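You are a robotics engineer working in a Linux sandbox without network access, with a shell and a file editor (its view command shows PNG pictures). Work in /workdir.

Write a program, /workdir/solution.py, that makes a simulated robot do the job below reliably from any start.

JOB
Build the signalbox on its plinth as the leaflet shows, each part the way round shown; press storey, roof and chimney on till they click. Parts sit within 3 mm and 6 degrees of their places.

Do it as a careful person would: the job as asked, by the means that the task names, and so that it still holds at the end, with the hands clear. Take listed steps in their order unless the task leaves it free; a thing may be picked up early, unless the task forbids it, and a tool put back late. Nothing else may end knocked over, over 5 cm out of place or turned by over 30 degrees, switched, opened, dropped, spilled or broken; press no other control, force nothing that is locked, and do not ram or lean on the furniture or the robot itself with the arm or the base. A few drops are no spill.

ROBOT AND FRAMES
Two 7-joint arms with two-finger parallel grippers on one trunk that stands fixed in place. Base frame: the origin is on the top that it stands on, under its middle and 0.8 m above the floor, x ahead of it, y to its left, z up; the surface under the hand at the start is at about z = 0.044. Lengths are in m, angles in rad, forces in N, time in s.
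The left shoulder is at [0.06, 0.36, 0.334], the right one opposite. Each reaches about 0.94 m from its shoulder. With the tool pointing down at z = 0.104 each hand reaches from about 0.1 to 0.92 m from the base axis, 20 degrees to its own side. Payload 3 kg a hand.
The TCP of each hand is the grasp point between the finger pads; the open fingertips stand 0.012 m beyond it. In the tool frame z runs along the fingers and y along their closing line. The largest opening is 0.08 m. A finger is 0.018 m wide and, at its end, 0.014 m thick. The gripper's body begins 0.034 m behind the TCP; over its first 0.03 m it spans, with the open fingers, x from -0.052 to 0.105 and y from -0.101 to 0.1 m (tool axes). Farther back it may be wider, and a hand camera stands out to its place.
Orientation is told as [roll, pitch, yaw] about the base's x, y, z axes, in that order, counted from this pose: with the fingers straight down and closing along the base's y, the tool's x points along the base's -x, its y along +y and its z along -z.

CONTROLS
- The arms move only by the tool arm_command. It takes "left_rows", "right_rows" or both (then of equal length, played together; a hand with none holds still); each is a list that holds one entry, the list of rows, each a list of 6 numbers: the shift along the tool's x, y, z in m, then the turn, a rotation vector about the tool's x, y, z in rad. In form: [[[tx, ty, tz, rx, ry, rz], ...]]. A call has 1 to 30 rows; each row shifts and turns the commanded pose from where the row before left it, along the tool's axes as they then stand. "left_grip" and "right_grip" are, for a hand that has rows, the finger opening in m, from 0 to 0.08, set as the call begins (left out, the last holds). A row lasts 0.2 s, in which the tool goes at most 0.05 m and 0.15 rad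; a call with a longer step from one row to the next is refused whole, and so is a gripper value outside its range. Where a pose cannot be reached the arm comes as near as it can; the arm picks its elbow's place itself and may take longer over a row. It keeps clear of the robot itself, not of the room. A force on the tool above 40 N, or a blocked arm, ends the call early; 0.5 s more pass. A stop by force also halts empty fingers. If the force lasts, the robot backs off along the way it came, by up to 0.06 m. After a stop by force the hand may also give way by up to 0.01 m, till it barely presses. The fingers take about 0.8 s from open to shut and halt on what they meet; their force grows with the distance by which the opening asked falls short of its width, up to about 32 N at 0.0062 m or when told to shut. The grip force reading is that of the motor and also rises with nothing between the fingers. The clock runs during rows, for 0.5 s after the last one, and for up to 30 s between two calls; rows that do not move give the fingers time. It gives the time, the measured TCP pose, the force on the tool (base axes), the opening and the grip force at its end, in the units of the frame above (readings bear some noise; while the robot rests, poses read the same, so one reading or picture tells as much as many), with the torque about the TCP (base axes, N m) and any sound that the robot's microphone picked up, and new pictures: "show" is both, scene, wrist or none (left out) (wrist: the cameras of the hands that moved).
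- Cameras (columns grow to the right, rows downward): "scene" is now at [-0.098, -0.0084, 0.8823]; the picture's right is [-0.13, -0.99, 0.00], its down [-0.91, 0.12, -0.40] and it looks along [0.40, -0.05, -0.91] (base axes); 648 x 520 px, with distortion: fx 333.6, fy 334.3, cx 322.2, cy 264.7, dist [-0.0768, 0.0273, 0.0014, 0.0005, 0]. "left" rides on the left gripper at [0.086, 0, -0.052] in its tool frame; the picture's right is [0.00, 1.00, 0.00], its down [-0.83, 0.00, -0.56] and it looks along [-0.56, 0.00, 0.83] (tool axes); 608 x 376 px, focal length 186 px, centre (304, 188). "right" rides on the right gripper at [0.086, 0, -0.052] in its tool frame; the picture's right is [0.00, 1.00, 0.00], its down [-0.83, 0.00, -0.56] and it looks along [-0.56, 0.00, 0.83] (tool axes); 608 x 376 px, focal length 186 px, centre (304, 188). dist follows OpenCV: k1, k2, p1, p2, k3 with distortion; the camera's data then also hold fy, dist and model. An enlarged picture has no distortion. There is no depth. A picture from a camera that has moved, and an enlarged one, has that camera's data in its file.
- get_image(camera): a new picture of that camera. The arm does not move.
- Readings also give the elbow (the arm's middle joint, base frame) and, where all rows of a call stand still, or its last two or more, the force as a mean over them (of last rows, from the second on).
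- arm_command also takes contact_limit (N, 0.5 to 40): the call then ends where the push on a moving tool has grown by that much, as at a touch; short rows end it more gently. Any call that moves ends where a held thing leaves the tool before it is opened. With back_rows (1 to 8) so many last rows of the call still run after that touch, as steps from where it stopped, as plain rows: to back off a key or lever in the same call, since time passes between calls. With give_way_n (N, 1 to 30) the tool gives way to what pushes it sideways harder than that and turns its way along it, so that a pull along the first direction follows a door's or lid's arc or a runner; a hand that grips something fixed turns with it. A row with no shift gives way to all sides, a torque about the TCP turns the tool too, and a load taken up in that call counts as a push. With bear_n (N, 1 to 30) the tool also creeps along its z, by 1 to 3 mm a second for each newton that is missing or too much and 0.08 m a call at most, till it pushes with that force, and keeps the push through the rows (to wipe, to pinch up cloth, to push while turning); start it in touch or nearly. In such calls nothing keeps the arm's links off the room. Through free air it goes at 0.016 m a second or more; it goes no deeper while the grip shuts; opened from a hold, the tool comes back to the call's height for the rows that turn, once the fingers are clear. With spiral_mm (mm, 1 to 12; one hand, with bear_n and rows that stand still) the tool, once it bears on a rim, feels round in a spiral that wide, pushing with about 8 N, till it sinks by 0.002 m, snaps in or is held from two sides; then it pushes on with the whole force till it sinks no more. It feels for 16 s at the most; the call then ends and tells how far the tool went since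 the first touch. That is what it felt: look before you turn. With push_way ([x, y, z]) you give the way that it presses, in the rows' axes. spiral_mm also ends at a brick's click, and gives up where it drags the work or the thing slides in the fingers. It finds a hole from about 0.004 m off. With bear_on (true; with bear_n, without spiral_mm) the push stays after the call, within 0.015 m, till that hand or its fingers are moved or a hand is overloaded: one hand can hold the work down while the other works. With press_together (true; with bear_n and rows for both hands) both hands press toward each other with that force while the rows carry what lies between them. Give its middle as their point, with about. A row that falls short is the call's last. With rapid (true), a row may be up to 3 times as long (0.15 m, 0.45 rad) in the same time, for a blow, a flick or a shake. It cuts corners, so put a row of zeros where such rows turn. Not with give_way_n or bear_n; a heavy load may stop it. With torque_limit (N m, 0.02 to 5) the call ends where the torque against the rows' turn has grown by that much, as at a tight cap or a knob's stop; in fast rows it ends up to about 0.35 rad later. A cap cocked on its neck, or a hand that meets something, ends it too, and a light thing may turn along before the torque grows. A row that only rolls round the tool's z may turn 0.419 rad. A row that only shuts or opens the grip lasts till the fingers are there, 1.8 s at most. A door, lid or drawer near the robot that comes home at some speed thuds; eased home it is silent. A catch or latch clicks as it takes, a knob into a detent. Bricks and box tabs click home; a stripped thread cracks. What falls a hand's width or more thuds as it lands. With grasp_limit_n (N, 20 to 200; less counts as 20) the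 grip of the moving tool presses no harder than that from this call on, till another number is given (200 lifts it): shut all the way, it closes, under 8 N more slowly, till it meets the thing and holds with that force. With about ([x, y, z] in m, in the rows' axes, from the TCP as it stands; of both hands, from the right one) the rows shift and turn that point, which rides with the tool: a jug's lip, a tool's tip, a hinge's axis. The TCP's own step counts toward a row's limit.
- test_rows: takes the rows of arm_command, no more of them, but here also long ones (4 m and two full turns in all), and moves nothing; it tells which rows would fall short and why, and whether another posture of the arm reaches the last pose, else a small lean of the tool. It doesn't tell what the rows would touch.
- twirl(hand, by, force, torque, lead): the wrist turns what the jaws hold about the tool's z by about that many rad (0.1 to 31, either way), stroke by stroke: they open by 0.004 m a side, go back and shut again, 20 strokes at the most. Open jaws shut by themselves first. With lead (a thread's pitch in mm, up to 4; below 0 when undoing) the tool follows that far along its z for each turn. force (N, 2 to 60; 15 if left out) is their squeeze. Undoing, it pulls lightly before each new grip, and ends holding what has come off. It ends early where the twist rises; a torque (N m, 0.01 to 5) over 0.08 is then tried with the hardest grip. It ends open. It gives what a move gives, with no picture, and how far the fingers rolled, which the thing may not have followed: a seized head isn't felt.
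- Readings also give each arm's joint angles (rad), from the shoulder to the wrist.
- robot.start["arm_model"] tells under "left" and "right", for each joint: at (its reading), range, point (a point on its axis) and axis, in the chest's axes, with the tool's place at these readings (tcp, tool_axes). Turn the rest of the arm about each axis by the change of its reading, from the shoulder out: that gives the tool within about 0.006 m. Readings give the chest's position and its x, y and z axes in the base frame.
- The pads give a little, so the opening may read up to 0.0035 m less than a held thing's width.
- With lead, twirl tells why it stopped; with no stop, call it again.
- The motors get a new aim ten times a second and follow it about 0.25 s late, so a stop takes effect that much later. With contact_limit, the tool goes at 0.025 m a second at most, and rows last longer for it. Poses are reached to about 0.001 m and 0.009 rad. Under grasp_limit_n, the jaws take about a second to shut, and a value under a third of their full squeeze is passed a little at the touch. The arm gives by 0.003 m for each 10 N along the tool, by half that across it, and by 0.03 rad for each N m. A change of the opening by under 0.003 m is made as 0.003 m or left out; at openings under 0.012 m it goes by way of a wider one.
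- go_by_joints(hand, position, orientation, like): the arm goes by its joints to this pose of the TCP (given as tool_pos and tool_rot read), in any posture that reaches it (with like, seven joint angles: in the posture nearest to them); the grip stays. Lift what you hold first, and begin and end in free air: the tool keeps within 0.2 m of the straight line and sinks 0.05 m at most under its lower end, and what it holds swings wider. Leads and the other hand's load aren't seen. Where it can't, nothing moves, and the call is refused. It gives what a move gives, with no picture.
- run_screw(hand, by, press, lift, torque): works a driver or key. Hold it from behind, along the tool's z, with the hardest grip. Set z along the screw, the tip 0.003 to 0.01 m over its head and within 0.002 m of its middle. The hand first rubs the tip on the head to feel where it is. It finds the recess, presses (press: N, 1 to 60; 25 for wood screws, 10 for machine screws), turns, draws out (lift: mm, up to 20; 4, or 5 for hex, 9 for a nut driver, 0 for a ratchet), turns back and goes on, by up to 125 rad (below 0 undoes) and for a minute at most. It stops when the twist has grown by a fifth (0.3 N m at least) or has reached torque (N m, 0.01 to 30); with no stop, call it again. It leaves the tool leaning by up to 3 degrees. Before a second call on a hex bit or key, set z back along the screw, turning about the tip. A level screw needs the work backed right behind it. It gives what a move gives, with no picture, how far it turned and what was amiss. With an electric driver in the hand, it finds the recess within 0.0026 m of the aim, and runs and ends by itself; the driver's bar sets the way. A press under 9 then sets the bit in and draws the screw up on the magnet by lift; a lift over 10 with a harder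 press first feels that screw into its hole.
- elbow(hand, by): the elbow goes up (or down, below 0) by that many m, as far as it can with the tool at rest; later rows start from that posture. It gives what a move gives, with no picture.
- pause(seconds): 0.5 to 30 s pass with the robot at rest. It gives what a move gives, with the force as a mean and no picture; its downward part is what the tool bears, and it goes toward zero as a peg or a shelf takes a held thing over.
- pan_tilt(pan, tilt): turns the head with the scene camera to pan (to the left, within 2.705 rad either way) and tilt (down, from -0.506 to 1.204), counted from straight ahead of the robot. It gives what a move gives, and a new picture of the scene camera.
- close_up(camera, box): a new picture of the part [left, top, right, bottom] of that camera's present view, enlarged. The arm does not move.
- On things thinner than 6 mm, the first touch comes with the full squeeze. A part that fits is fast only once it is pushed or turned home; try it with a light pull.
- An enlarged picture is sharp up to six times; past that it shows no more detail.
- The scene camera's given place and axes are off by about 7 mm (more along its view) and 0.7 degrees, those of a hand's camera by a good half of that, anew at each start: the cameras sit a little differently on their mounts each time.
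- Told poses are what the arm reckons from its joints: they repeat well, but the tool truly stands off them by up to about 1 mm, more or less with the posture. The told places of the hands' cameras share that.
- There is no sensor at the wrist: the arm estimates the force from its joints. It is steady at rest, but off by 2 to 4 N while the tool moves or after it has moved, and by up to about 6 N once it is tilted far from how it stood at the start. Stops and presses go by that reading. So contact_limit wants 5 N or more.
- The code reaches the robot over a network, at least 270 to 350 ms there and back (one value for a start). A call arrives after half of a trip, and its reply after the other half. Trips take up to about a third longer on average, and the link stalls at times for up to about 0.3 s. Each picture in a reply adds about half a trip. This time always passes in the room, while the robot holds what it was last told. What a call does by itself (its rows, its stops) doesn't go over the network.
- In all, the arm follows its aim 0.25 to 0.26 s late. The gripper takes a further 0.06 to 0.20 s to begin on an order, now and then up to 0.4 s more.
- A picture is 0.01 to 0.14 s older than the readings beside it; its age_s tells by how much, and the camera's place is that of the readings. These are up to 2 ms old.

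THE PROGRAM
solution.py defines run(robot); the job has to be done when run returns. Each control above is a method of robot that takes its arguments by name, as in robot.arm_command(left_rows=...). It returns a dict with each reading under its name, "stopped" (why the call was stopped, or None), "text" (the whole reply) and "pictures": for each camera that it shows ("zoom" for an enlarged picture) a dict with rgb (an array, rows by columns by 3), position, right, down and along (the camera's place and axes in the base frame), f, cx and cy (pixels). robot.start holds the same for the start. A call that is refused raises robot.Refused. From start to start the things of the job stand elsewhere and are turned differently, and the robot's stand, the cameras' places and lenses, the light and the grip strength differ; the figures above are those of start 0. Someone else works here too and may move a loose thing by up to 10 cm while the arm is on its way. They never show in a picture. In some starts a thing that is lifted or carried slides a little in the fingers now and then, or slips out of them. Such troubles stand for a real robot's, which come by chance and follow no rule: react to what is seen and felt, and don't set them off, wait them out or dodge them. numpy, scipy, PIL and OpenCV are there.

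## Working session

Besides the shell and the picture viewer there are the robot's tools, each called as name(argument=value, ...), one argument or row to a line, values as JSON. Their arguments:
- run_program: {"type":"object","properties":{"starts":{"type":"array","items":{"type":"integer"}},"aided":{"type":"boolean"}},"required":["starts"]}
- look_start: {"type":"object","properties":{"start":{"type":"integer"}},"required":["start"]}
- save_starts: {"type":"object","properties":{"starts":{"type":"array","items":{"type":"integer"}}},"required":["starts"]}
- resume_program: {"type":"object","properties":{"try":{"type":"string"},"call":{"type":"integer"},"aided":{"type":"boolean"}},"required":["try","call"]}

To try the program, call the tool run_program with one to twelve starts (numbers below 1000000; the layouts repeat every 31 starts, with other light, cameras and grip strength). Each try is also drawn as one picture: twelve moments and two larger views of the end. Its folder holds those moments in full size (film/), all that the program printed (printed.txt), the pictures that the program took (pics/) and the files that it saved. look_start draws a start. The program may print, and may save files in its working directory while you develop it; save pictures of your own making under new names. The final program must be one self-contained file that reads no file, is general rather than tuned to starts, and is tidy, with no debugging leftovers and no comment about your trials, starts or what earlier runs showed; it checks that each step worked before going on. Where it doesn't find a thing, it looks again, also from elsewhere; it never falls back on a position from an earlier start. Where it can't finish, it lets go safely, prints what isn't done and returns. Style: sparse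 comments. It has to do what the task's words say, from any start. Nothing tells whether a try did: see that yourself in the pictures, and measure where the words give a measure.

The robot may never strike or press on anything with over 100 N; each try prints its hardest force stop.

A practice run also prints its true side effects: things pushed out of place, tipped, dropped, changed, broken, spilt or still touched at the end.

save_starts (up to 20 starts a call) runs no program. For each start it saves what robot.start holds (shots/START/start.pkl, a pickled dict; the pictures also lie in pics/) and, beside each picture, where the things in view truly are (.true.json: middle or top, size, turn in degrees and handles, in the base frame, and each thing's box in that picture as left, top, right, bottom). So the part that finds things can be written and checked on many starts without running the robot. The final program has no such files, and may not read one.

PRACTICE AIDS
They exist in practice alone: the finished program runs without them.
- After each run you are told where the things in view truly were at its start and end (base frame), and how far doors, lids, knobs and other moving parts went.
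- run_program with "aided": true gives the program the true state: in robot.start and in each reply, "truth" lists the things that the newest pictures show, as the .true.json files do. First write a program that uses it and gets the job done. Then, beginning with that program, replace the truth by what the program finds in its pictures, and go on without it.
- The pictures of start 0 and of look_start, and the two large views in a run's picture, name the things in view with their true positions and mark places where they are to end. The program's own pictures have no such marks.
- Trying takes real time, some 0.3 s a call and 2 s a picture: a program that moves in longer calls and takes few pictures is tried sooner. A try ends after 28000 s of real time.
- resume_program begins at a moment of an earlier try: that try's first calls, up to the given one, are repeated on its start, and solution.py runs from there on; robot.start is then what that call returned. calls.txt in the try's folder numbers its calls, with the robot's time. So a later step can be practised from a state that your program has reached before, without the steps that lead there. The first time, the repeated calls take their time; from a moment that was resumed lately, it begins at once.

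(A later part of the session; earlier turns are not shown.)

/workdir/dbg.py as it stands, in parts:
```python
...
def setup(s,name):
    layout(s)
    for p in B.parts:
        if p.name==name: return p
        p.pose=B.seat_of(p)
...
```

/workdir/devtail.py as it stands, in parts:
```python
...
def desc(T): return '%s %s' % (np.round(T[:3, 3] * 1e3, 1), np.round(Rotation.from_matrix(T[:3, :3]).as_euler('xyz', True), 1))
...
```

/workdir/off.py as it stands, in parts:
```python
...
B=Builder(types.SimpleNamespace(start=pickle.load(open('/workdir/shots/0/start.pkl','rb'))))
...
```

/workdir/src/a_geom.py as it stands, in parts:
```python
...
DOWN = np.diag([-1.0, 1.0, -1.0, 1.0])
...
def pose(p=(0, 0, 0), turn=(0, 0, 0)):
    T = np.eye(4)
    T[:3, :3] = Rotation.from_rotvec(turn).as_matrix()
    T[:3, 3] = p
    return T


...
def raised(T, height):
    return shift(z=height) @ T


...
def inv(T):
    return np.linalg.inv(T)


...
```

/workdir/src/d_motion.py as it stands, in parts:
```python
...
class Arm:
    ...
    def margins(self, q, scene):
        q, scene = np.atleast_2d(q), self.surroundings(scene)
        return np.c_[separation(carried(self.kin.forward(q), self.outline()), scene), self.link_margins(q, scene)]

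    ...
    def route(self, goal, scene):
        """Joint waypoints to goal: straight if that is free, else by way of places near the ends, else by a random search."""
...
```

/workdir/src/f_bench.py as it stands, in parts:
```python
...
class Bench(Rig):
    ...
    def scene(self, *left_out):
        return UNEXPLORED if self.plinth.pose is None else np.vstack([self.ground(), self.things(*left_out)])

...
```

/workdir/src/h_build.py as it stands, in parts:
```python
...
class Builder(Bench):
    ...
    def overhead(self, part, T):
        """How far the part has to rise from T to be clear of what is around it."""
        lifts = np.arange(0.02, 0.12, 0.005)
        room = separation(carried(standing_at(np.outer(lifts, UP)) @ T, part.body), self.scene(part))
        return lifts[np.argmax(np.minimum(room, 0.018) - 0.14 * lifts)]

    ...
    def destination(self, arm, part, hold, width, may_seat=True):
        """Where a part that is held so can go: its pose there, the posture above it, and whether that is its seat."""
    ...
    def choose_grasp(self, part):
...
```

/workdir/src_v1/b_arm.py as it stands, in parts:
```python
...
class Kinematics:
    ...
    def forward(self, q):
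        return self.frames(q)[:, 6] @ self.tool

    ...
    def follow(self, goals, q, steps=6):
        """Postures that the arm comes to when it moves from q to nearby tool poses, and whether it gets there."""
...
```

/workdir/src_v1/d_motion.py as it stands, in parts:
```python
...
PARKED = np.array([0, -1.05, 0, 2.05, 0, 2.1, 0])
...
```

```bash
cd /workdir && cat src/c_vision.py
```

```text
# ---------------------------------------------------------------- pictures

CAMERA = shift(0.0864, 0, -0.052) @ rot_y(-34.23 * DEG) @ rot_z(np.pi / 2)
FOCAL, FRAME = 186.2, np.array([608, 376])


def blur(image, sigma):
    return cv2.GaussianBlur(image, (0, 0), sigma)


def ramp(value, middle, span):
    return np.clip((value - middle) / span, -1, 1)


def box_depths(eye, rays, boxes):
    """How far along each ray the nearest box begins."""
    nearest = np.full(len(rays), np.inf, np.float32)
    for c, R, h in zip(*split(np.asarray(boxes))):
        start, rate = ((eye - c) @ R).astype(np.float32), (R.T @ rays.T).astype(np.float32) + np.float32(1e-9)
        middle, spread = -start[:, None] / rate, h[:, None].astype(np.float32) / np.abs(rate)
        enter, leave = (middle - spread).max(0), (middle + spread).min(0)
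        nearest = np.where((enter < leave) & (enter > 0.012), np.minimum(nearest, enter), nearest)
    return nearest


class View:
    """A picture of a hand's camera. Its screen holds the depth of known things that may hide a part."""

    def __init__(self, picture, arm, hands):
        self.arm, self.hands, self.rgb = arm, hands, picture['rgb']
        self.told = np.eye(4)
        self.told[:3, :3] = Rotation.from_matrix(np.c_[picture['right'], picture['down'], picture['along']]).as_matrix()
        self.told[:3, 3] = picture['position']
        self.f, self.middle = picture['f'], np.array([picture['cx'], picture['cy']]) - 0.5
        self.size = np.array(self.rgb.shape[1::-1])
        self.drift = np.eye(4)
        self.screen = np.full(self.size[::-1] // 4 + 1, np.inf, np.float32)
        self.levels = {}

    @property
    def camera(self):
        return self.drift @ self.told @ self.arm.mount_error

    def behind(self, boxes):
        view = copy.copy(self)
        v, u = np.indices(self.screen.shape).reshape(2, -1) * 4 + 1.5
        rays = np.c_[(np.c_[u, v] - self.middle) / self.f, np.ones(len(u))] @ self.camera[:3, :3].T
        depth = box_depths(self.camera[:3, 3], rays, np.vstack([self.hands, boxes]))
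        view.screen = cv2.erode(np.minimum(depth, 9).reshape(self.screen.shape), np.ones((3, 3))) + 2 * MM
        return view

    def project(self, points):
        p = apply(inv(self.camera), points)
        return p[..., :2] / np.maximum(p[..., 2:], 1e-3) * self.f + self.middle, p[..., 2]

    def shows(self, points):
        uv, depth = self.project(points)
        u, v = np.clip(uv, 0, self.size - 1).astype(int).T // 4
        return (uv > 3).all(1) & (uv < self.size - 4).all(1) & (depth > 0.02) & (depth < self.screen[v, u])

    def tone(self, level=0):
        """Colour values in which steps of brightness and of hue count alike."""
        if ('tone', level) not in self.levels:
            root = np.sqrt(self.shrunk(level) / 255 + 0.01)
            grey = root.mean(2, keepdims=True)
            self.levels['tone', level] = blur(grey + 2 * (root - grey), 0.8)
        return self.levels['tone', level]

    def shrunk(self, level):
        return cv2.resize(self.rgb.astype(np.float32), None, fx=0.5 ** level, fy=0.5 ** level, interpolation=cv2.INTER_AREA)

    def evidence(self, level):
        """Eight maps of edges by direction, then one map for each colour, all from -127 to 127."""
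        if level not in self.levels:
            maps = self._edge_maps(level) + self._colour_maps(level)
            self.levels[level] = (127 * np.array(maps)).astype(np.int8)
        return self.levels[level]

    def _gradients(self, level):
        gx, gy = (cv2.Sobel(self.tone(level), cv2.CV_32F, k, 1 - k) / 8 for k in (1, 0))
        return (gx * gx).mean(2), (gx * gy).mean(2), (gy * gy).mean(2)

    def _edge_maps(self, level):
        xx, xy, yy = self._gradients(level)
        across, strength = 0.5 * np.arctan2(2 * xy, xx - yy), np.sqrt(np.hypot(2 * xy, xx - yy))
        dx, dy = ((1e4 * strength * f(across)).astype(np.int16) for f in (np.cos, np.sin))
        weight = (cv2.Canny(dx, dy, 30, 30, L2gradient=True) > 0) * np.clip((strength - 0.003) / 0.012, 0, 1)
        maps = []
        for k in range(8):
            aligned = np.maximum(-np.cos(2 * across - k * np.pi / 4) - 0.55, 0) / 0.45
            near = np.minimum(3.8 * blur((weight * aligned).astype(np.float32), 1.5), 1)
            maps.append(near - blur(near, 6))
        return maps

    def _colour_maps(self, level):
        r, g, b = np.log(blur(self.shrunk(level), 0.7) / self.arm.white + 8).transpose(2, 0, 1)
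        red, warm, light = r - g, g - b, (r + g + b) / 3
        off_wood = np.abs(red - 0.45 * warm)
        grain = blur(np.abs(light - blur(light, 2.5)), 2)
        dark = 0.5 * (blur(light, 12) + np.log(np.median(self.rgb) + 8)) - light
        return [ramp(0.25 * warm - red, 0.13, 0.09), ramp(red - 0.45 * warm, 0.13, 0.12),
                np.minimum(ramp(dark, 0.4, 0.3), ramp(-off_wood, -0.22, 0.1)),
                np.minimum(ramp(-np.hypot(red, warm + 0.05), -0.17, 0.07), ramp(grain, 0.017, 0.012)),
                0.5 * np.minimum(ramp(-np.abs(warm - 0.24), -0.19, 0.06), ramp(-off_wood, -0.13, 0.07)),
                0.5 * np.minimum(ramp(warm, 0.22, 0.12), ramp(-off_wood, -0.18, 0.08)),
                cv2.resize(self.busy(), light.shape[::-1], interpolation=cv2.INTER_AREA)]

    def busy(self):
        """Where edges of more than one direction lie close together, from -1 to 1."""
        if 'busy' not in self.levels:
            xx, xy, yy = (blur(product, 4) for product in self._gradients(0))
            weaker = np.sqrt(np.maximum(xx + yy - np.hypot(2 * xy, xx - yy), 1e-9) / 2)
            self.levels['busy'] = ramp(weaker - np.percentile(weaker, 30), 0.005, 0.004)
        return self.levels['busy']


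def white_of(views):
    """The colour of the commonest near-grey surface."""
    pixels = np.vstack([view.shrunk(2).reshape(-1, 3) for view in views])
    pixels = np.log(pixels[(pixels.min(1) > 50) & (pixels.max(1) < 245)])
    tint = pixels - pixels.mean(1, keepdims=True)
    tint = tint[np.abs(tint).max(1) < 0.2]
    coolness = tint[:, 2] - tint[:, 0]
    return np.exp(np.median(tint[coolness > np.percentile(coolness, 60)], axis=0)).astype(np.float32)


# ---------------------------------------------------------------- matching shapes to pictures

def likeness(shape, poses, views, tolerance, count):
    """How well each pose of the shape agrees with the pictures' edges and colours, from about 0 to 1."""
    edges, spots = shape.points[:min(count, 400)], shape.spots[:count // 2]
    n = len(edges)
    samples = np.c_[np.vstack([edges, spots]), np.ones(n + len(spots))].T.astype(np.float32)
    runs = shape.runs[:n].T.astype(np.float32)
    total, seen = np.zeros((2, len(poses), 2))
    centres = poses[:, :3, :3] @ shape.centre + poses[:, :3, 3]
    for view in views:
        uv, depth = view.project(centres)
        slack = (shape.radius * view.f / np.maximum(depth, 0.05))[:, None]
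        near = np.flatnonzero((depth > 0.03) & (uv > -slack / 2).all(1) & (uv < view.size + slack / 2).all(1))
        if not len(near):
            continue
        level = int(np.clip(np.round(np.log2(tolerance * view.f / np.median(depth[near]) / 2.2)), 0, 3))
        maps, scale = view.evidence(level), 0.5 ** level
        for batch in np.array_split(near, 1 + len(near) * count // 60000):
            M = (inv(view.camera) @ poses[batch])[:, :3].astype(np.float32)
            outlook = ((-(M[:, None, :, 3] @ M[:, :, :3])[:, 0] - shape.centre) @ OUTLOOKS.T).argmax(1)
            x, y, z = (M.transpose(1, 0, 2).reshape(-1, 4) @ samples).reshape(3, len(batch), -1)
            dx, dy, dz = (M[:, :, :3].transpose(1, 0, 2).reshape(-1, 3) @ runs).reshape(3, len(batch), -1)
            x, y = x / z, y / z
            u, v = (np.clip(w * np.float32(view.f) + np.float32(m + 0.5), 0, s - 1)
                    for w, m, s in zip((x, y), view.middle, view.size))
            shown = np.hstack([shape.edge_shows[outlook, :n], shape.spot_shows[outlook, :len(spots)]])
            shown &= (u > 0) & (v > 0) & (u < view.size[0] - 1) & (v < view.size[1] - 1)
            shown &= z < view.screen[v.astype(np.int32) >> 2, u.astype(np.int32) >> 2]
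            kind = np.empty(u.shape, np.int32)
            kind[:, :n] = (np.arctan2(dy - y[:, :n] * dz, dx - x[:, :n] * dz) * np.float32(8 / np.pi) + 8.5).astype(np.int32) & 7
            kind[:, n:] = 8 + shape.spot_colours[:len(spots)]
            value = maps[kind, (v * scale).astype(np.int32), (u * scale).astype(np.int32)] * shown
            total[batch] += np.c_[value[:, :n].sum(1), value[:, n:].sum(1)]
            seen[batch] += np.c_[shown[:, :n].sum(1), shown[:, n:].sum(1)]
    return total / 127 / (seen + (0.4 * n, 0.4 * len(spots) + 0.1)) @ (1.0, 0.4)


def jostle(shape, poses, spread, copies, random):
    """Copies of the poses, shifted and turned about the shape's middle at random; the first stays as it is."""
    steps = random.normal(size=(len(poses), copies, 6)) * spread * random.uniform(0.3, 1.3, (len(poses), copies, 1))
    steps *= random.random(steps.shape) < 0.6
    steps[:, 0] = 0
    out = np.repeat(poses[:, None], copies, axis=1)
    centres = out[..., :3, :3] @ shape.centre + out[..., :3, 3]
    out[..., :3, :3] = Rotation.from_rotvec(steps[..., 3:].reshape(-1, 3)).as_matrix().reshape(-1, copies, 3, 3) @ out[..., :3, :3]
    out[..., :3, 3] = centres + steps[..., :3] - out[..., :3, :3] @ shape.centre
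    return out


def distinct(shape, poses, scores, count, apart):
    """Which poses are the best, leaving out any that lies close to a better one."""
    order = np.argsort(-scores)[:60 * count]
    marks = poses[order, :3] @ np.c_[shape.centre + 0.6 * shape.radius * np.eye(3), np.ones(3)].T
    kept = []
    while len(order) and len(kept) < count:
        kept.append(order[0])
        far = np.linalg.norm(marks - marks[0], axis=1).max(1) > apart
        order, marks = order[far], marks[far]
    return kept


def climb(shape, poses, views, tolerances, random, count=120, copies=40, unlikely=lambda poses: 0):
    """Improve each pose by random steps at ever finer tolerance; the best come first."""
    for tolerance in tolerances:
        spread = tolerance * np.repeat([0.8, 1.5 / shape.radius], 3)
        trials = jostle(shape, poses, spread, copies, random)
        flat = trials.reshape(-1, 4, 4)
        scores = (likeness(shape, flat, views, tolerance, count) - unlikely(flat)).reshape(len(poses), copies)
        poses, scores = trials[np.arange(len(poses)), scores.argmax(1)], scores.max(1)
    order = np.argsort(-scores)
    return poses[order], scores[order]


def edge_offsets(view, points, runs, span):
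    """Edges of the picture across each model edge: their offsets in pixels, their weights, and the way across."""
    uv = view.project(points)[0]
    along = unit(view.project(points + 1e-4 * runs)[0] - uv)
    across = np.c_[-along[:, 1], along[:, 0]]
    steps = np.arange(-span - 2, span + 3.0)
    grid = (uv[:, None, None] + steps[:, None, None] * across[:, None, None]
            + np.linspace(-3, 3, 5)[:, None] * along[:, None, None]).reshape(len(uv), -1, 2).astype(np.float32)
    profile = cv2.remap(view.tone(), grid[..., 0], grid[..., 1], cv2.INTER_LINEAR, borderMode=cv2.BORDER_REPLICATE)
    profile = profile.reshape(len(uv), len(steps), 5, 3).mean(2)
    slope = np.linalg.norm(profile[:, 2:] - profile[:, :-2], axis=2)
    a, b, c = slope[:, :-2], slope[:, 1:-1], slope[:, 2:]
    offsets = steps[2:-2] + np.clip(0.5 * (a - c) / np.minimum(a - 2 * b + c, -1e-9), -0.5, 0.5)
    weights = ((b >= a) & (b > c)) * np.clip((b - 0.012) / 0.04, 0, 1) * b / (slope.max(1, keepdims=True) + 1e-6)
    return offsets, weights, across


def within(millimetres, degrees):
    """The firmness (inverse covariance) of a pose that is known that well."""
    return np.diag(np.r_[np.ones(3) * millimetres * MM, np.ones(3) * degrees * DEG] ** -2.0)


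Fit = collections.namedtuple('Fit', 'pose firmness share seen')


def fit(shape, T, views, spans=(1.5, 1.0, 0.6, 0.5), prior=None):
    """Pull the shape's edges onto the pictures' edges. The prior is a pose and its firmness."""
    home, hold = prior or (T, within(30, 30))
    firmness, share, seen = hold, 0.0, 0
    for span in spans:
        rows = []
        for view in views:
            eye = view.camera[:3, 3]
            points = apply(T, shape.points)
            shown = view.shows(points) & shape.edges_seen(apply(inv(T), eye))
            if shown.sum() < 4:
                continue
            points = points[shown]
            local = apply(inv(view.camera), points)
            pixels = max(2.0, span * MM * view.f / np.median(local[:, 2]))
            offsets, weights, across = edge_offsets(view, points, shape.runs[shown] @ T[:3, :3].T, int(1.5 * pixels))
            pull = np.c_[across, -(across * local[:, :2]).sum(1) / local[:, 2]] * view.f / local[:, 2:] @ view.camera[:3, :3].T
            rows.append((np.c_[pull, np.cross(points - T[:3, 3], pull)], offsets, weights, pixels / 2.5))
        if not rows:
            break
        step, strayed = np.zeros(6), offset(home, T)
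        for width in (1.5, 1.2, 1, 1):
            firmness, push, matched = hold.copy(), -hold @ strayed, []
            for J, offsets, weights, sigma in rows:
                belief = weights * np.exp(-0.5 * ((offsets - (J @ step)[:, None]) / (width * sigma)) ** 2)
                matched.append(belief.sum(1) / (belief.sum(1) + 0.25))
                aim = (belief * offsets).sum(1) / (belief.sum(1) + 1e-9)
                weighted = J.T * matched[-1] / (2 * sigma) ** 2
                firmness, push = firmness + weighted @ J, push + weighted @ aim
            step = np.linalg.solve(firmness, push)
        T, matched = nudge(T, step), np.concatenate(matched)
        share, seen = (matched > 0.45).mean(), len(matched)
    return Fit(T, firmness, share, seen)


def resting(shape, turn):
    """The shape turned so, with its middle over the origin and its lowest point on it."""
    middle = apply(turn, shape.centre)
    return shift(-middle[0], -middle[1], -apply(turn, shape.corners)[:, 2].min()) @ turn


def sweep(part, rests, places, views, scene, random, count=6):
    """The likeliest poses of a part that rests at one of the places in the scene, with their scores."""
    def unlikely(poses):
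        clear = separation(carried(poses, part.body), scene, 0.015)
        return 15 * np.maximum(np.abs(clear) - 0.003, 0) if len(scene) else 0

    shape = part.shape
    middles = places[:, :3, 3] + (0, 0, 0.015)
    total, seen = np.zeros((2, len(places)))
    for view in views:
        uv, depth = view.project(middles)
        shown = view.shows(middles)
        if shown.any():
            sigma = 0.2 * shape.radius * view.f / np.median(depth[shown])
            u, v = (uv[shown] / 2).astype(int).T
            hue, busy = (blur(np.maximum(view.evidence(1)[8 + k], 0) / np.float32(127), sigma)[v, u] for k in (part.colour, BUSY))
            total[shown] += np.sqrt((hue + 0.02) * busy)
            seen[shown] += 1
    places = places[np.argsort(-total / (seen + 0.5))[:1000]]
    stances = np.array([rot_z(yaw) @ resting(shape, rest) for rest in rests
                        for yaw in np.arange(0, 2 * np.pi / (part.turns if rest[2, 2] > 0.9 else 1), 0.009 / shape.radius)])
    poses = (places[:, None] @ stances).reshape(-1, 4, 4)
    coarse = min(0.005, 0.12 * shape.radius)
    poses = poses[np.argsort(-likeness(shape, poses, views, coarse, 40))[:4000]]
    scores = likeness(shape, poses, views, coarse, 160) - unlikely(poses)
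    for kept, tolerances, samples in ((50, [coarse] * 6, 100), (2 * count, [coarse] * 4 + [coarse / 2] * 6, 200)):
        poses = poses[distinct(shape, poses, scores, kept, 0.3 * shape.radius)]
        poses, scores = climb(shape, poses, views, tolerances, random, samples, 30, unlikely)
    best = distinct(shape, poses, scores, count, 0.3 * shape.radius)
    return poses[best], scores[best]


class Sighting:
    """A part's pose as each of several pictures shows it alone."""

    def __init__(self, part, T, views, tolerances, random):
        self.pose, self.home, self.hold, self.rows = T, T, within(100, 100), []
        wobble = inv(within(0.4, 0.08))
        if part.turns > 4:
            wobble[3:, 3:] += np.outer(T[:3, 2], T[:3, 2])
        shares, scores = [], []
        for view in views:
            found = fit(part.shape, climb(part.shape, np.array([T] * 3), [view], tolerances, random, 200, 30)[0][0], [view])
            seen = min(part.copies(found.pose), key=lambda copy: gap(copy, T)[1])
            self.rows.append((view, inv(view.camera) @ seen, inv(inv(found.firmness) + wobble) * found.share ** 2))
            shares.append(found.share)
            scores.append(likeness(part.shape, seen[None], [view], 0.8 * MM, 400)[0])
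        self.shares, self.scores = np.array(shares), np.array(scores)
        self.trust = np.ones(len(views))

    def merit(self):
        return (self.scores + 0.5 * self.shares).mean()


def reconcile(sightings, arms):
    """Find how the cameras sit on their mounts, and the sighted poses, so that all pictures agree."""
    slots = np.eye(6 * (len(arms) + len(sightings))).reshape(len(arms) + len(sightings), 6, -1)
    for leeway in (3000, 300, 60, 20, 20, 20):
        rows = [(J, -offset(np.eye(4), arm.mount_error), within(5, 0.5)) for arm, J in zip(arms, slots)]
        for sighting, J in zip(sightings, slots[len(arms):]):
            rows.append((J, offset(sighting.pose, sighting.home), sighting.hold))
            for k, (view, local, W) in enumerate(sighting.rows):
                R, error = view.camera[:3, :3], offset(sighting.pose, view.camera @ local)
                mount = np.block([[R, R @ np.cross(local[:3, 3], np.eye(3))], [np.zeros((3, 3)), R]])
                sighting.trust[k] = 1 / (1 + error @ W @ error / leeway)
                rows.append((J - mount @ slots[arms.index(view.arm)], error, sighting.trust[k] * W))
        steps = np.linalg.solve(sum(J.T @ W @ J for J, _, W in rows), sum(J.T @ W @ e for J, e, W in rows)).reshape(-1, 6)
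        for arm, step in zip(arms, steps):
            arm.mount_error = arm.mount_error @ pose(step[:3], step[3:])
        for sighting, step in zip(sightings, steps[len(arms):]):
            sighting.pose = nudge(sighting.pose, step)
```

```bash
cd /workdir && cat t6.py t4.py off.py dbg.py ed.py; ls runs
```

```text
from off import *
def timed(arm,goal,scene):
    t=time.process_time()
    try: P=arm.route(goal,scene);L=sum(np.linalg.norm(np.diff(arm.kin.forward(np.linspace(a,b,10))[:,:3,3],axis=0),axis=1).sum() for a,b in zip(P,P[1:]));o='%d'%(len(P)-1)+('(%.1fm)'%L if L>0.95 or arm.holds and L>0.7 else '')+('F' if abs(goal[4])>1.9 else '')
    except NoWay: o='**NOWAY'
    t=time.process_time()-t;arm.q=goal;arm.tool=arm.kin.forward(goal)[0]
    return o+('[%.0fs]'%t if t>2.5 else '')
for s in eval(sys.argv[1]):
    layout(s);out=[]
    for p in B.parts:
        if len(sys.argv)<3 or any(k in p.name for k in sys.argv[2:]):
          o=p.name[:4]
          for rep in range(4):
            try:
                arm,q,ap,op,g,w=B.choose_grasp(p);arm.width=op;o+=' '+arm.name[0]+timed(arm,q,B.scene())
                arm.q=arm.kin.follow(raised(p.pose@ap,B.overhead(p,p.pose))[None],[q],10)[0][0];arm.width=w;arm.holds,arm.hold=p,inv(g)
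                T,q,seat=B.destination(arm,p,inv(g),w);o+='>'+timed(arm,q,B.scene(p))
            except Trouble as e: o+=' **'+('NOGRASP' if 'lies' in str(e) else 'NOSET');break
            finally:
                for a in B.arms: a.holds=None;a.q=PARKED;a.tool=a.kin.forward(PARKED)[0]
            p.pose=T
            if seat: break
          out.append(o)
        p.pose=B.seat_of(p)
    print(s,'|'.join(out),flush=True)
from off import *
notes=[];B.note=lambda *w: notes.append(w)
for s in eval(sys.argv[1]):
    layout(s);out=[]
    for p in B.parts:
        if len(sys.argv)<3 or any(k in p.name for k in sys.argv[2:]):
          o=p.name[:5]
          for rep in range(4):
            try:
                arm,q,ap,op,g,w=B.choose_grasp(p);o+=' %s%.2g%s'%(arm.name[0].upper(),notes[-1][2],'k%d'%notes[-1][4] if notes[-1][4] else '');T,q,seat=B.destination(arm,p,inv(g),w)
            except Trouble as e: o+=' **'+('NOGRASP' if 'lies' in str(e) else 'NOSET');break
            finally:
                for a in B.arms: a.holds=None
            p.pose=T
            if seat: break
          out.append(o)
        p.pose=B.seat_of(p)
    print(s,'|'.join(out),flush=True)
from dev import *
import time,types
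exec(open('/workdir/src/d_motion.py').read());exec(open('/workdir/src/f_bench.py').read());exec(open('/workdir/src/g_grasp.py').read());exec(open('/workdir/src/h_build.py').read())
class FakeArm:
    def __init__(s,**k): s.__dict__.update(k)
def mkviews(L,final=True):
    arms={n:FakeArm(name=n,mount_error=np.eye(4),white=np.ones(3,np.float32)) for n in('left','right')}
    vs=[]
    for i,l in enumerate(L):
        a=arms[l['cam']];a.mount_error=l['mount'];a.white=l['white']
        v=View(l['pic'],a,l['hands']);v.tag=l['tag'];v.id=i;v.l=l;vs.append(v)
    return arms,vs
def show(v,items,scale=1.5,crop=True,gain=1.3):
    o=types.SimpleNamespace(rgb=v.rgb,T=v.camera,proj=lambda P:v.project(P)[0])
    im=draw(o,items,scale,crop,gain).copy()
    if im.size: cv2.putText(im,'%d %s'%(v.id,v.arm.name[0]),(3,14),0,0.5,(0,255,255))
    return im
rng=np.random.default_rng(0)
import glob
RUNS=[os.path.basename(r) for r in sorted(glob.glob('/workdir/runs/012_*'))]
B=Builder(types.SimpleNamespace(start=pickle.load(open('/workdir/shots/0/start.pkl','rb'))))
for a in B.arms: a.q=PARKED;a.tool=a.kin.forward(PARKED)[0]
PT=B.named
NAMES={'plinth': 'stone plinth', 'floor': 'plank floor', 'heater': 'black model heater', 'storey': 'glazed storey', 'roof': 'slate roof', 'chimney': 'brick chimney', 'stairs': 'green staircase'}
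def desc(T): return '%s %s'%(np.round(T[:3,3]*1e3,1),np.round(Rotation.from_matrix(T[:3,:3]).as_euler('xyz',True),2))
def tr(L,n): return L[-1]['truth'].get(NAMES.get(n,n))
def prep(run):
    L=load(run);arms,vs=mkviews(L);cal=pickle.load(open('/workdir/cal.pkl','rb'))
    B.plinth.pose=L[-1]['poses']['plinth'][0]
    if run in cal:
        for n,a in arms.items(): a.mount_error=cal[run][0][n]
        B.plinth.pose=cal[run][1]
    for p in B.parts: p.pose=None
    return L,vs
def err(p,T,t):
    d=np.linalg.norm(apply(T,p.shape.centre)-t['centre'])*1e3
    per=360/p.turns;y=(heading(T)/DEG-t['yaw']+per/2)%per-per/2
    return d,y,np.arccos(np.clip(T[2,2],-1,1))/DEG-t['tilt']
def truepose(p,L,views):
    t=tr(L,p.name);c=t['centre'];G=[]
    if t['tilt']>60:
        for r in TOPPLED[:4]:
            for y in np.arange(24)*np.pi/12: G.append(shift(*c)@rot_z(y)@r@shift(*-p.shape.centre))
    else:
        a=t['tilt']*DEG
        for y in np.arange(12)*np.pi/6: G.append(shift(*c)@pose(turn=(a*np.cos(y),a*np.sin(y),0))@rot_z(t['yaw']*DEG)@shift(*-p.shape.centre))
    G=np.array(G);P,s=climb(p.shape,G,views,[.003]*3,rng,150,20)
    P,s=climb(p.shape,P[:5],views,[.003]*3+[.0015]*5,rng,300)
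    return fit(p.shape,P[0],views).pose
def layout(s):
    t=truth(s);w=t['long blind wall']['centre'];K=shift(w[0]-.0678,w[1]-.1797,.024)@rot_z(-np.pi/2);B.plinth.pose=K
    for p in B.parts:
        d=t.get(NAMES.get(p.name,p.name));p.fitted=False
        if d is None: p.pose=shift(.16,.12,0);continue
        y,a=d['yaw']*DEG,d['tilt']*DEG
        if p.name=='chimney': R=rot_z(y)@rot_y(-a)
        elif d['tilt']>60: R=rot_z(y)@(rot_x(a) if p.name=='lever frame' else rot_y(a))
        else:
            k=apply(inv(K),d['centre']);R=(rot_y(-a) if k[1]+.222<k[0]+.251 else rot_x(-a))@rot_z(y)
        p.pose=shift(*d['centre'])@R@shift(*-p.shape.centre)
    B.racks=np.array([solid(np.multiply((-1,1),w.body[0,12]/MM),(side*2.5,side*8),(0,15),w.pose) for w in B.parts[:4] for side in (1,-1)])
from off import *
def setup(s,name):
    layout(s)
    for p in B.parts:
        if p.name==name: return p
        p.pose=B.seat_of(p)
def table(p,G,T,play,n=6):
    rows=[]
    for c,Tc in enumerate(p.copies(T)[:4]):
        tools=Tc@G.tool;ok=tools[:,2,2]<0.1;room=np.full(len(ok),-1.)
        room[ok]=hand_room(tools[ok],opened(G.width[ok],play),B.scene(p));v=np.minimum(room/.003,1)*G.merit+np.minimum(room,0)*100
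        lead={G.family[k]:k for k in np.argsort(v)};ks=sorted(lead.values(),key=lambda k:-v[k])[:n]
        ms=[a.reach(tools[ks],B.scene(p),True)[1] for a in B.arms]
        for i,k in enumerate(ks): rows.append((v[k],'  c%d tcp %s z %s x %s w %.0f merit %.2f room %.1f L %.2f R %.2f'%(c,np.round(G.tool[k][:3,3]*1e3),np.round(tools[k][:3,2],2),np.round(tools[k][:3,0],1),G.width[k]*1e3,G.merit[k],room[k]*1e3,ms[0][i],ms[1][i])))
    for r in sorted(rows)[::-1][:n]: print(r[1])
def topview(s,name,out):
    p=setup(s,name);im=np.full((560,1000,3),255,np.uint8)
    for boxes,col in ((B.ground()[1:],(200,200,200)),(B.things(p),(0,0,0)),(ROBOT_BOXES,(255,0,0)),(p.boxes(),(0,0,255))):
        for c,R,h in zip(*split(boxes)):
            P=c+np.array(list(itertools.product((-1,1),repeat=3)))*h@R.T
            cv2.polylines(im,[cv2.convexHull(np.c_[500-P[:,1]*1e3,560-P[:,0]*1e3].astype(np.int32))],True,col)
    cv2.putText(im,'%d %s'%(s,name),(5,20),0,0.7,(0,0,255));return cv2.resize(im,None,fx=.7,fy=.7,interpolation=cv2.INTER_AREA)
def sub(f,a,b,n=1):
    s=open(f).read()
    assert s.count(a)>=1,(f,a)
    open(f,'w').write(s.replace(a,b) if n==0 else s.replace(a,b,n))
def between(f,a,b,new):
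    s=open(f).read();i=s.index(a);j=s.index(b,i) if b else len(s)
    open(f,'w').write(s[:i]+new+s[j:])
A,Bm,C,D,E,F,G,H=['/workdir/src/%s.py'%n for n in 'a_geom b_arm c_vision d_motion e_parts f_bench g_grasp h_build'.split()]
002_start1
004_start1
005_start1
006_start1
007_start1
008_start19
009_start19
010_start19
011_start32
011_start44
011_start46
011_start57
012_start62
012_start64
012_start65
012_start67
012_start68
012_start70
012_start74
012_start77
013_start33
013_start36
014_start33
015_start33
016_start33
017_start36
017_start38
017_start40
```

```bash
cd /workdir && cat > t7.py <<'EOF'
from dbg import *
np.set_printoptions(suppress=True,linewidth=200,precision=3)
for s in eval(sys.argv[1]):
    p=setup(s,sys.argv[2])
    for a in B.arms: a.holds=None;a.q=PARKED;a.tool=a.kin.forward(PARKED)[0]
    def go(arm,q,scene):
        print('   ends',arm.margins(np.array([arm.q,q]),scene)*1e3,'q',q,desc(arm.kin.forward(q)[0]@DOWN))
        try: P=arm.route(q,scene);print('   ok',len(P))
        except NoWay: print('   NOWAY')
        arm.q=q;arm.tool=arm.kin.forward(q)[0]
    arm,q,ap,op,g,w=B.choose_grasp(p);arm.width=op
    print(s,arm.name,desc(p.pose),'grasp',desc(g@DOWN),w);go(arm,q,B.scene())
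    arm.q=arm.kin.follow(raised(p.pose@ap,B.overhead(p,p.pose))[None],[q],10)[0][0];arm.width=w;arm.holds,arm.hold=p,inv(g)
    T,q,seat=B.destination(arm,p,inv(g),w);print('  seat',seat,B.overhead(p,T));go(arm,q,B.scene(p))
EOF
(python3 t7.py "[1,6,8]" stairs > o0.txt 2>&1 &) ; python3 t7.py "[10,17,29]" stairs > o1.txt 2>&1; sleep 5; cat o0.txt o1.txt
```

```text
<sys>:0: UserWarning: Gimbal lock detected. Setting third angle to zero since it is not possible to uniquely determine all angles.
1 left [ 296. -286.   14.] [  0.   0. -17.] grasp [ 0.  12.7 48.2] [0. 0. 0.] 0.04054
   ends [[ 30.     98.213 414.025 221.975]
 [ 12.2    74.154  23.34  298.985]] q [ 0.546  0.895  0.801  1.646 -0.766  0.942  1.338] [ 299.7 -273.8  102.2] [  0.   0. -17.]
   ok 3
  seat False 0.02
   ends [[ 20.     70.37   27.614 299.181]
 [ 20.     72.534 194.849  94.822]] q [-0.01   0.302  0.895  2.639 -0.665  0.386  0.705] [278.2   9.3  82.2] [  0.  -0. -45.]
   ok 2
6 right [ 222. -384.   14.] [   0.    0. -168.] grasp [ 0.   2.3 46.3] [ 0. 15. 90.] 0.022
   ends [[ 30.    182.02  414.025 221.919]
 [ -6.793  54.15  480.1    58.896]] q [-0.583  0.082 -0.053  2.831 -2.733 -0.459 -2.804] [ 225.2 -398.9  108.6] [ -0.  15. -78.]
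   ok 3
  seat False 0.02
   ends [[ -9.484  50.053 486.242  57.69 ]
 [ 20.     26.312 159.797 210.306]] q [ 0.339  0.438  0.615  2.489 -0.791  0.116 -3.05 ] [269.2  88.   80.3] [  0.  15. -90.]
   ok 5
8 right [ 148.5 -242.7   11. ] [-98.  90.   0.] grasp [-15.6  12.7  47.9] [  0. -45.   0.] 0.04054
   ends [[ 30.    182.02  414.025 221.919]
 [-20.675  21.74  136.383 132.352]] q [ 1.119  0.197  0.248  2.811 -0.35   0.932 -0.003] [ 125.7 -172.5   51.4] [ 0. 45. 98.]
   ok 2
  seat False 0.02
   ends [[ -2.476  22.326 161.32  113.552]
 [  7.67   66.913  75.751 297.762]] q [ 1.006  0.524  0.157  2.052 -0.366  1.343 -3.312] [281.9  15.9  81.9] [  0. -45. -90.]
   NOWAY
10 right [100.  58.   0.] [  0.   0. -38.] grasp [ 0.   0.  43.5] [  0.  -0. -90.] 0.022
   ends [[ 30.    182.02  414.025 221.919]
 [  3.186  49.673  63.168 178.767]] q [ 1.443  0.159  0.029  2.658 -0.015  0.324 -2.563] [100.   58.   88.5] [   0.   -0. -128.]
   ok 2
  seat False 0.02
   ends [[  3.186  46.335  64.003 182.595]
 [ 20.     65.95   81.244 226.558]] q [ 1.203  0.301  0.025  2.466 -0.02   0.375 -2.681] [219.2  90.3  77.5] [   0.    0. -135.]
   ok 2
17 right [122. -11.   0.] [   0.    0. -163.] grasp [ 0.   0.  43.5] [  0.  -0. -90.] 0.022
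   ends [[ 30.    182.02  414.025 221.919]
 [ -7.5    81.063 135.055  99.857]] q [-0.249  0.587  1.382  2.756 -1.191  0.626  0.343] [122.  -11.   88.5] [  0.   0. 107.]
   ok 5
  seat False 0.02
   ends [[-17.5    79.499 135.077 104.436]
 [ 20.     23.716  81.292 222.359]] q [ 0.408  0.429  0.735  2.428 -0.657  0.474  0.126] [219.2  90.3  77.5] [ 0. -0. 90.]
   ok 4
29 right [ 191.4 -269.     9.4] [-16.94  -1.46  85.22] grasp [  0.  -34.1  13.4] [  0. -30.  90.] 0.022
   ends [[ 30.    182.02  414.025 221.919]
 [ 14.474  50.606 329.562  61.771]] q [-0.411  0.406  0.876  2.722  2.666 -0.38   0.996] [ 226.7 -273.3   61.3] [ -1.5  -13.06 175.56]
   ok 3
  seat True 0.02
   ends [[ 11.81   60.738 324.855  60.517]
 [  3.197  23.766 172.07  126.18 ]] q [ 1.936  0.591 -0.786  2.548  0.654  0.029  0.617] [364.2   6.6  65.1] [  0.   -23.32   0.  ]
   NOWAY
```

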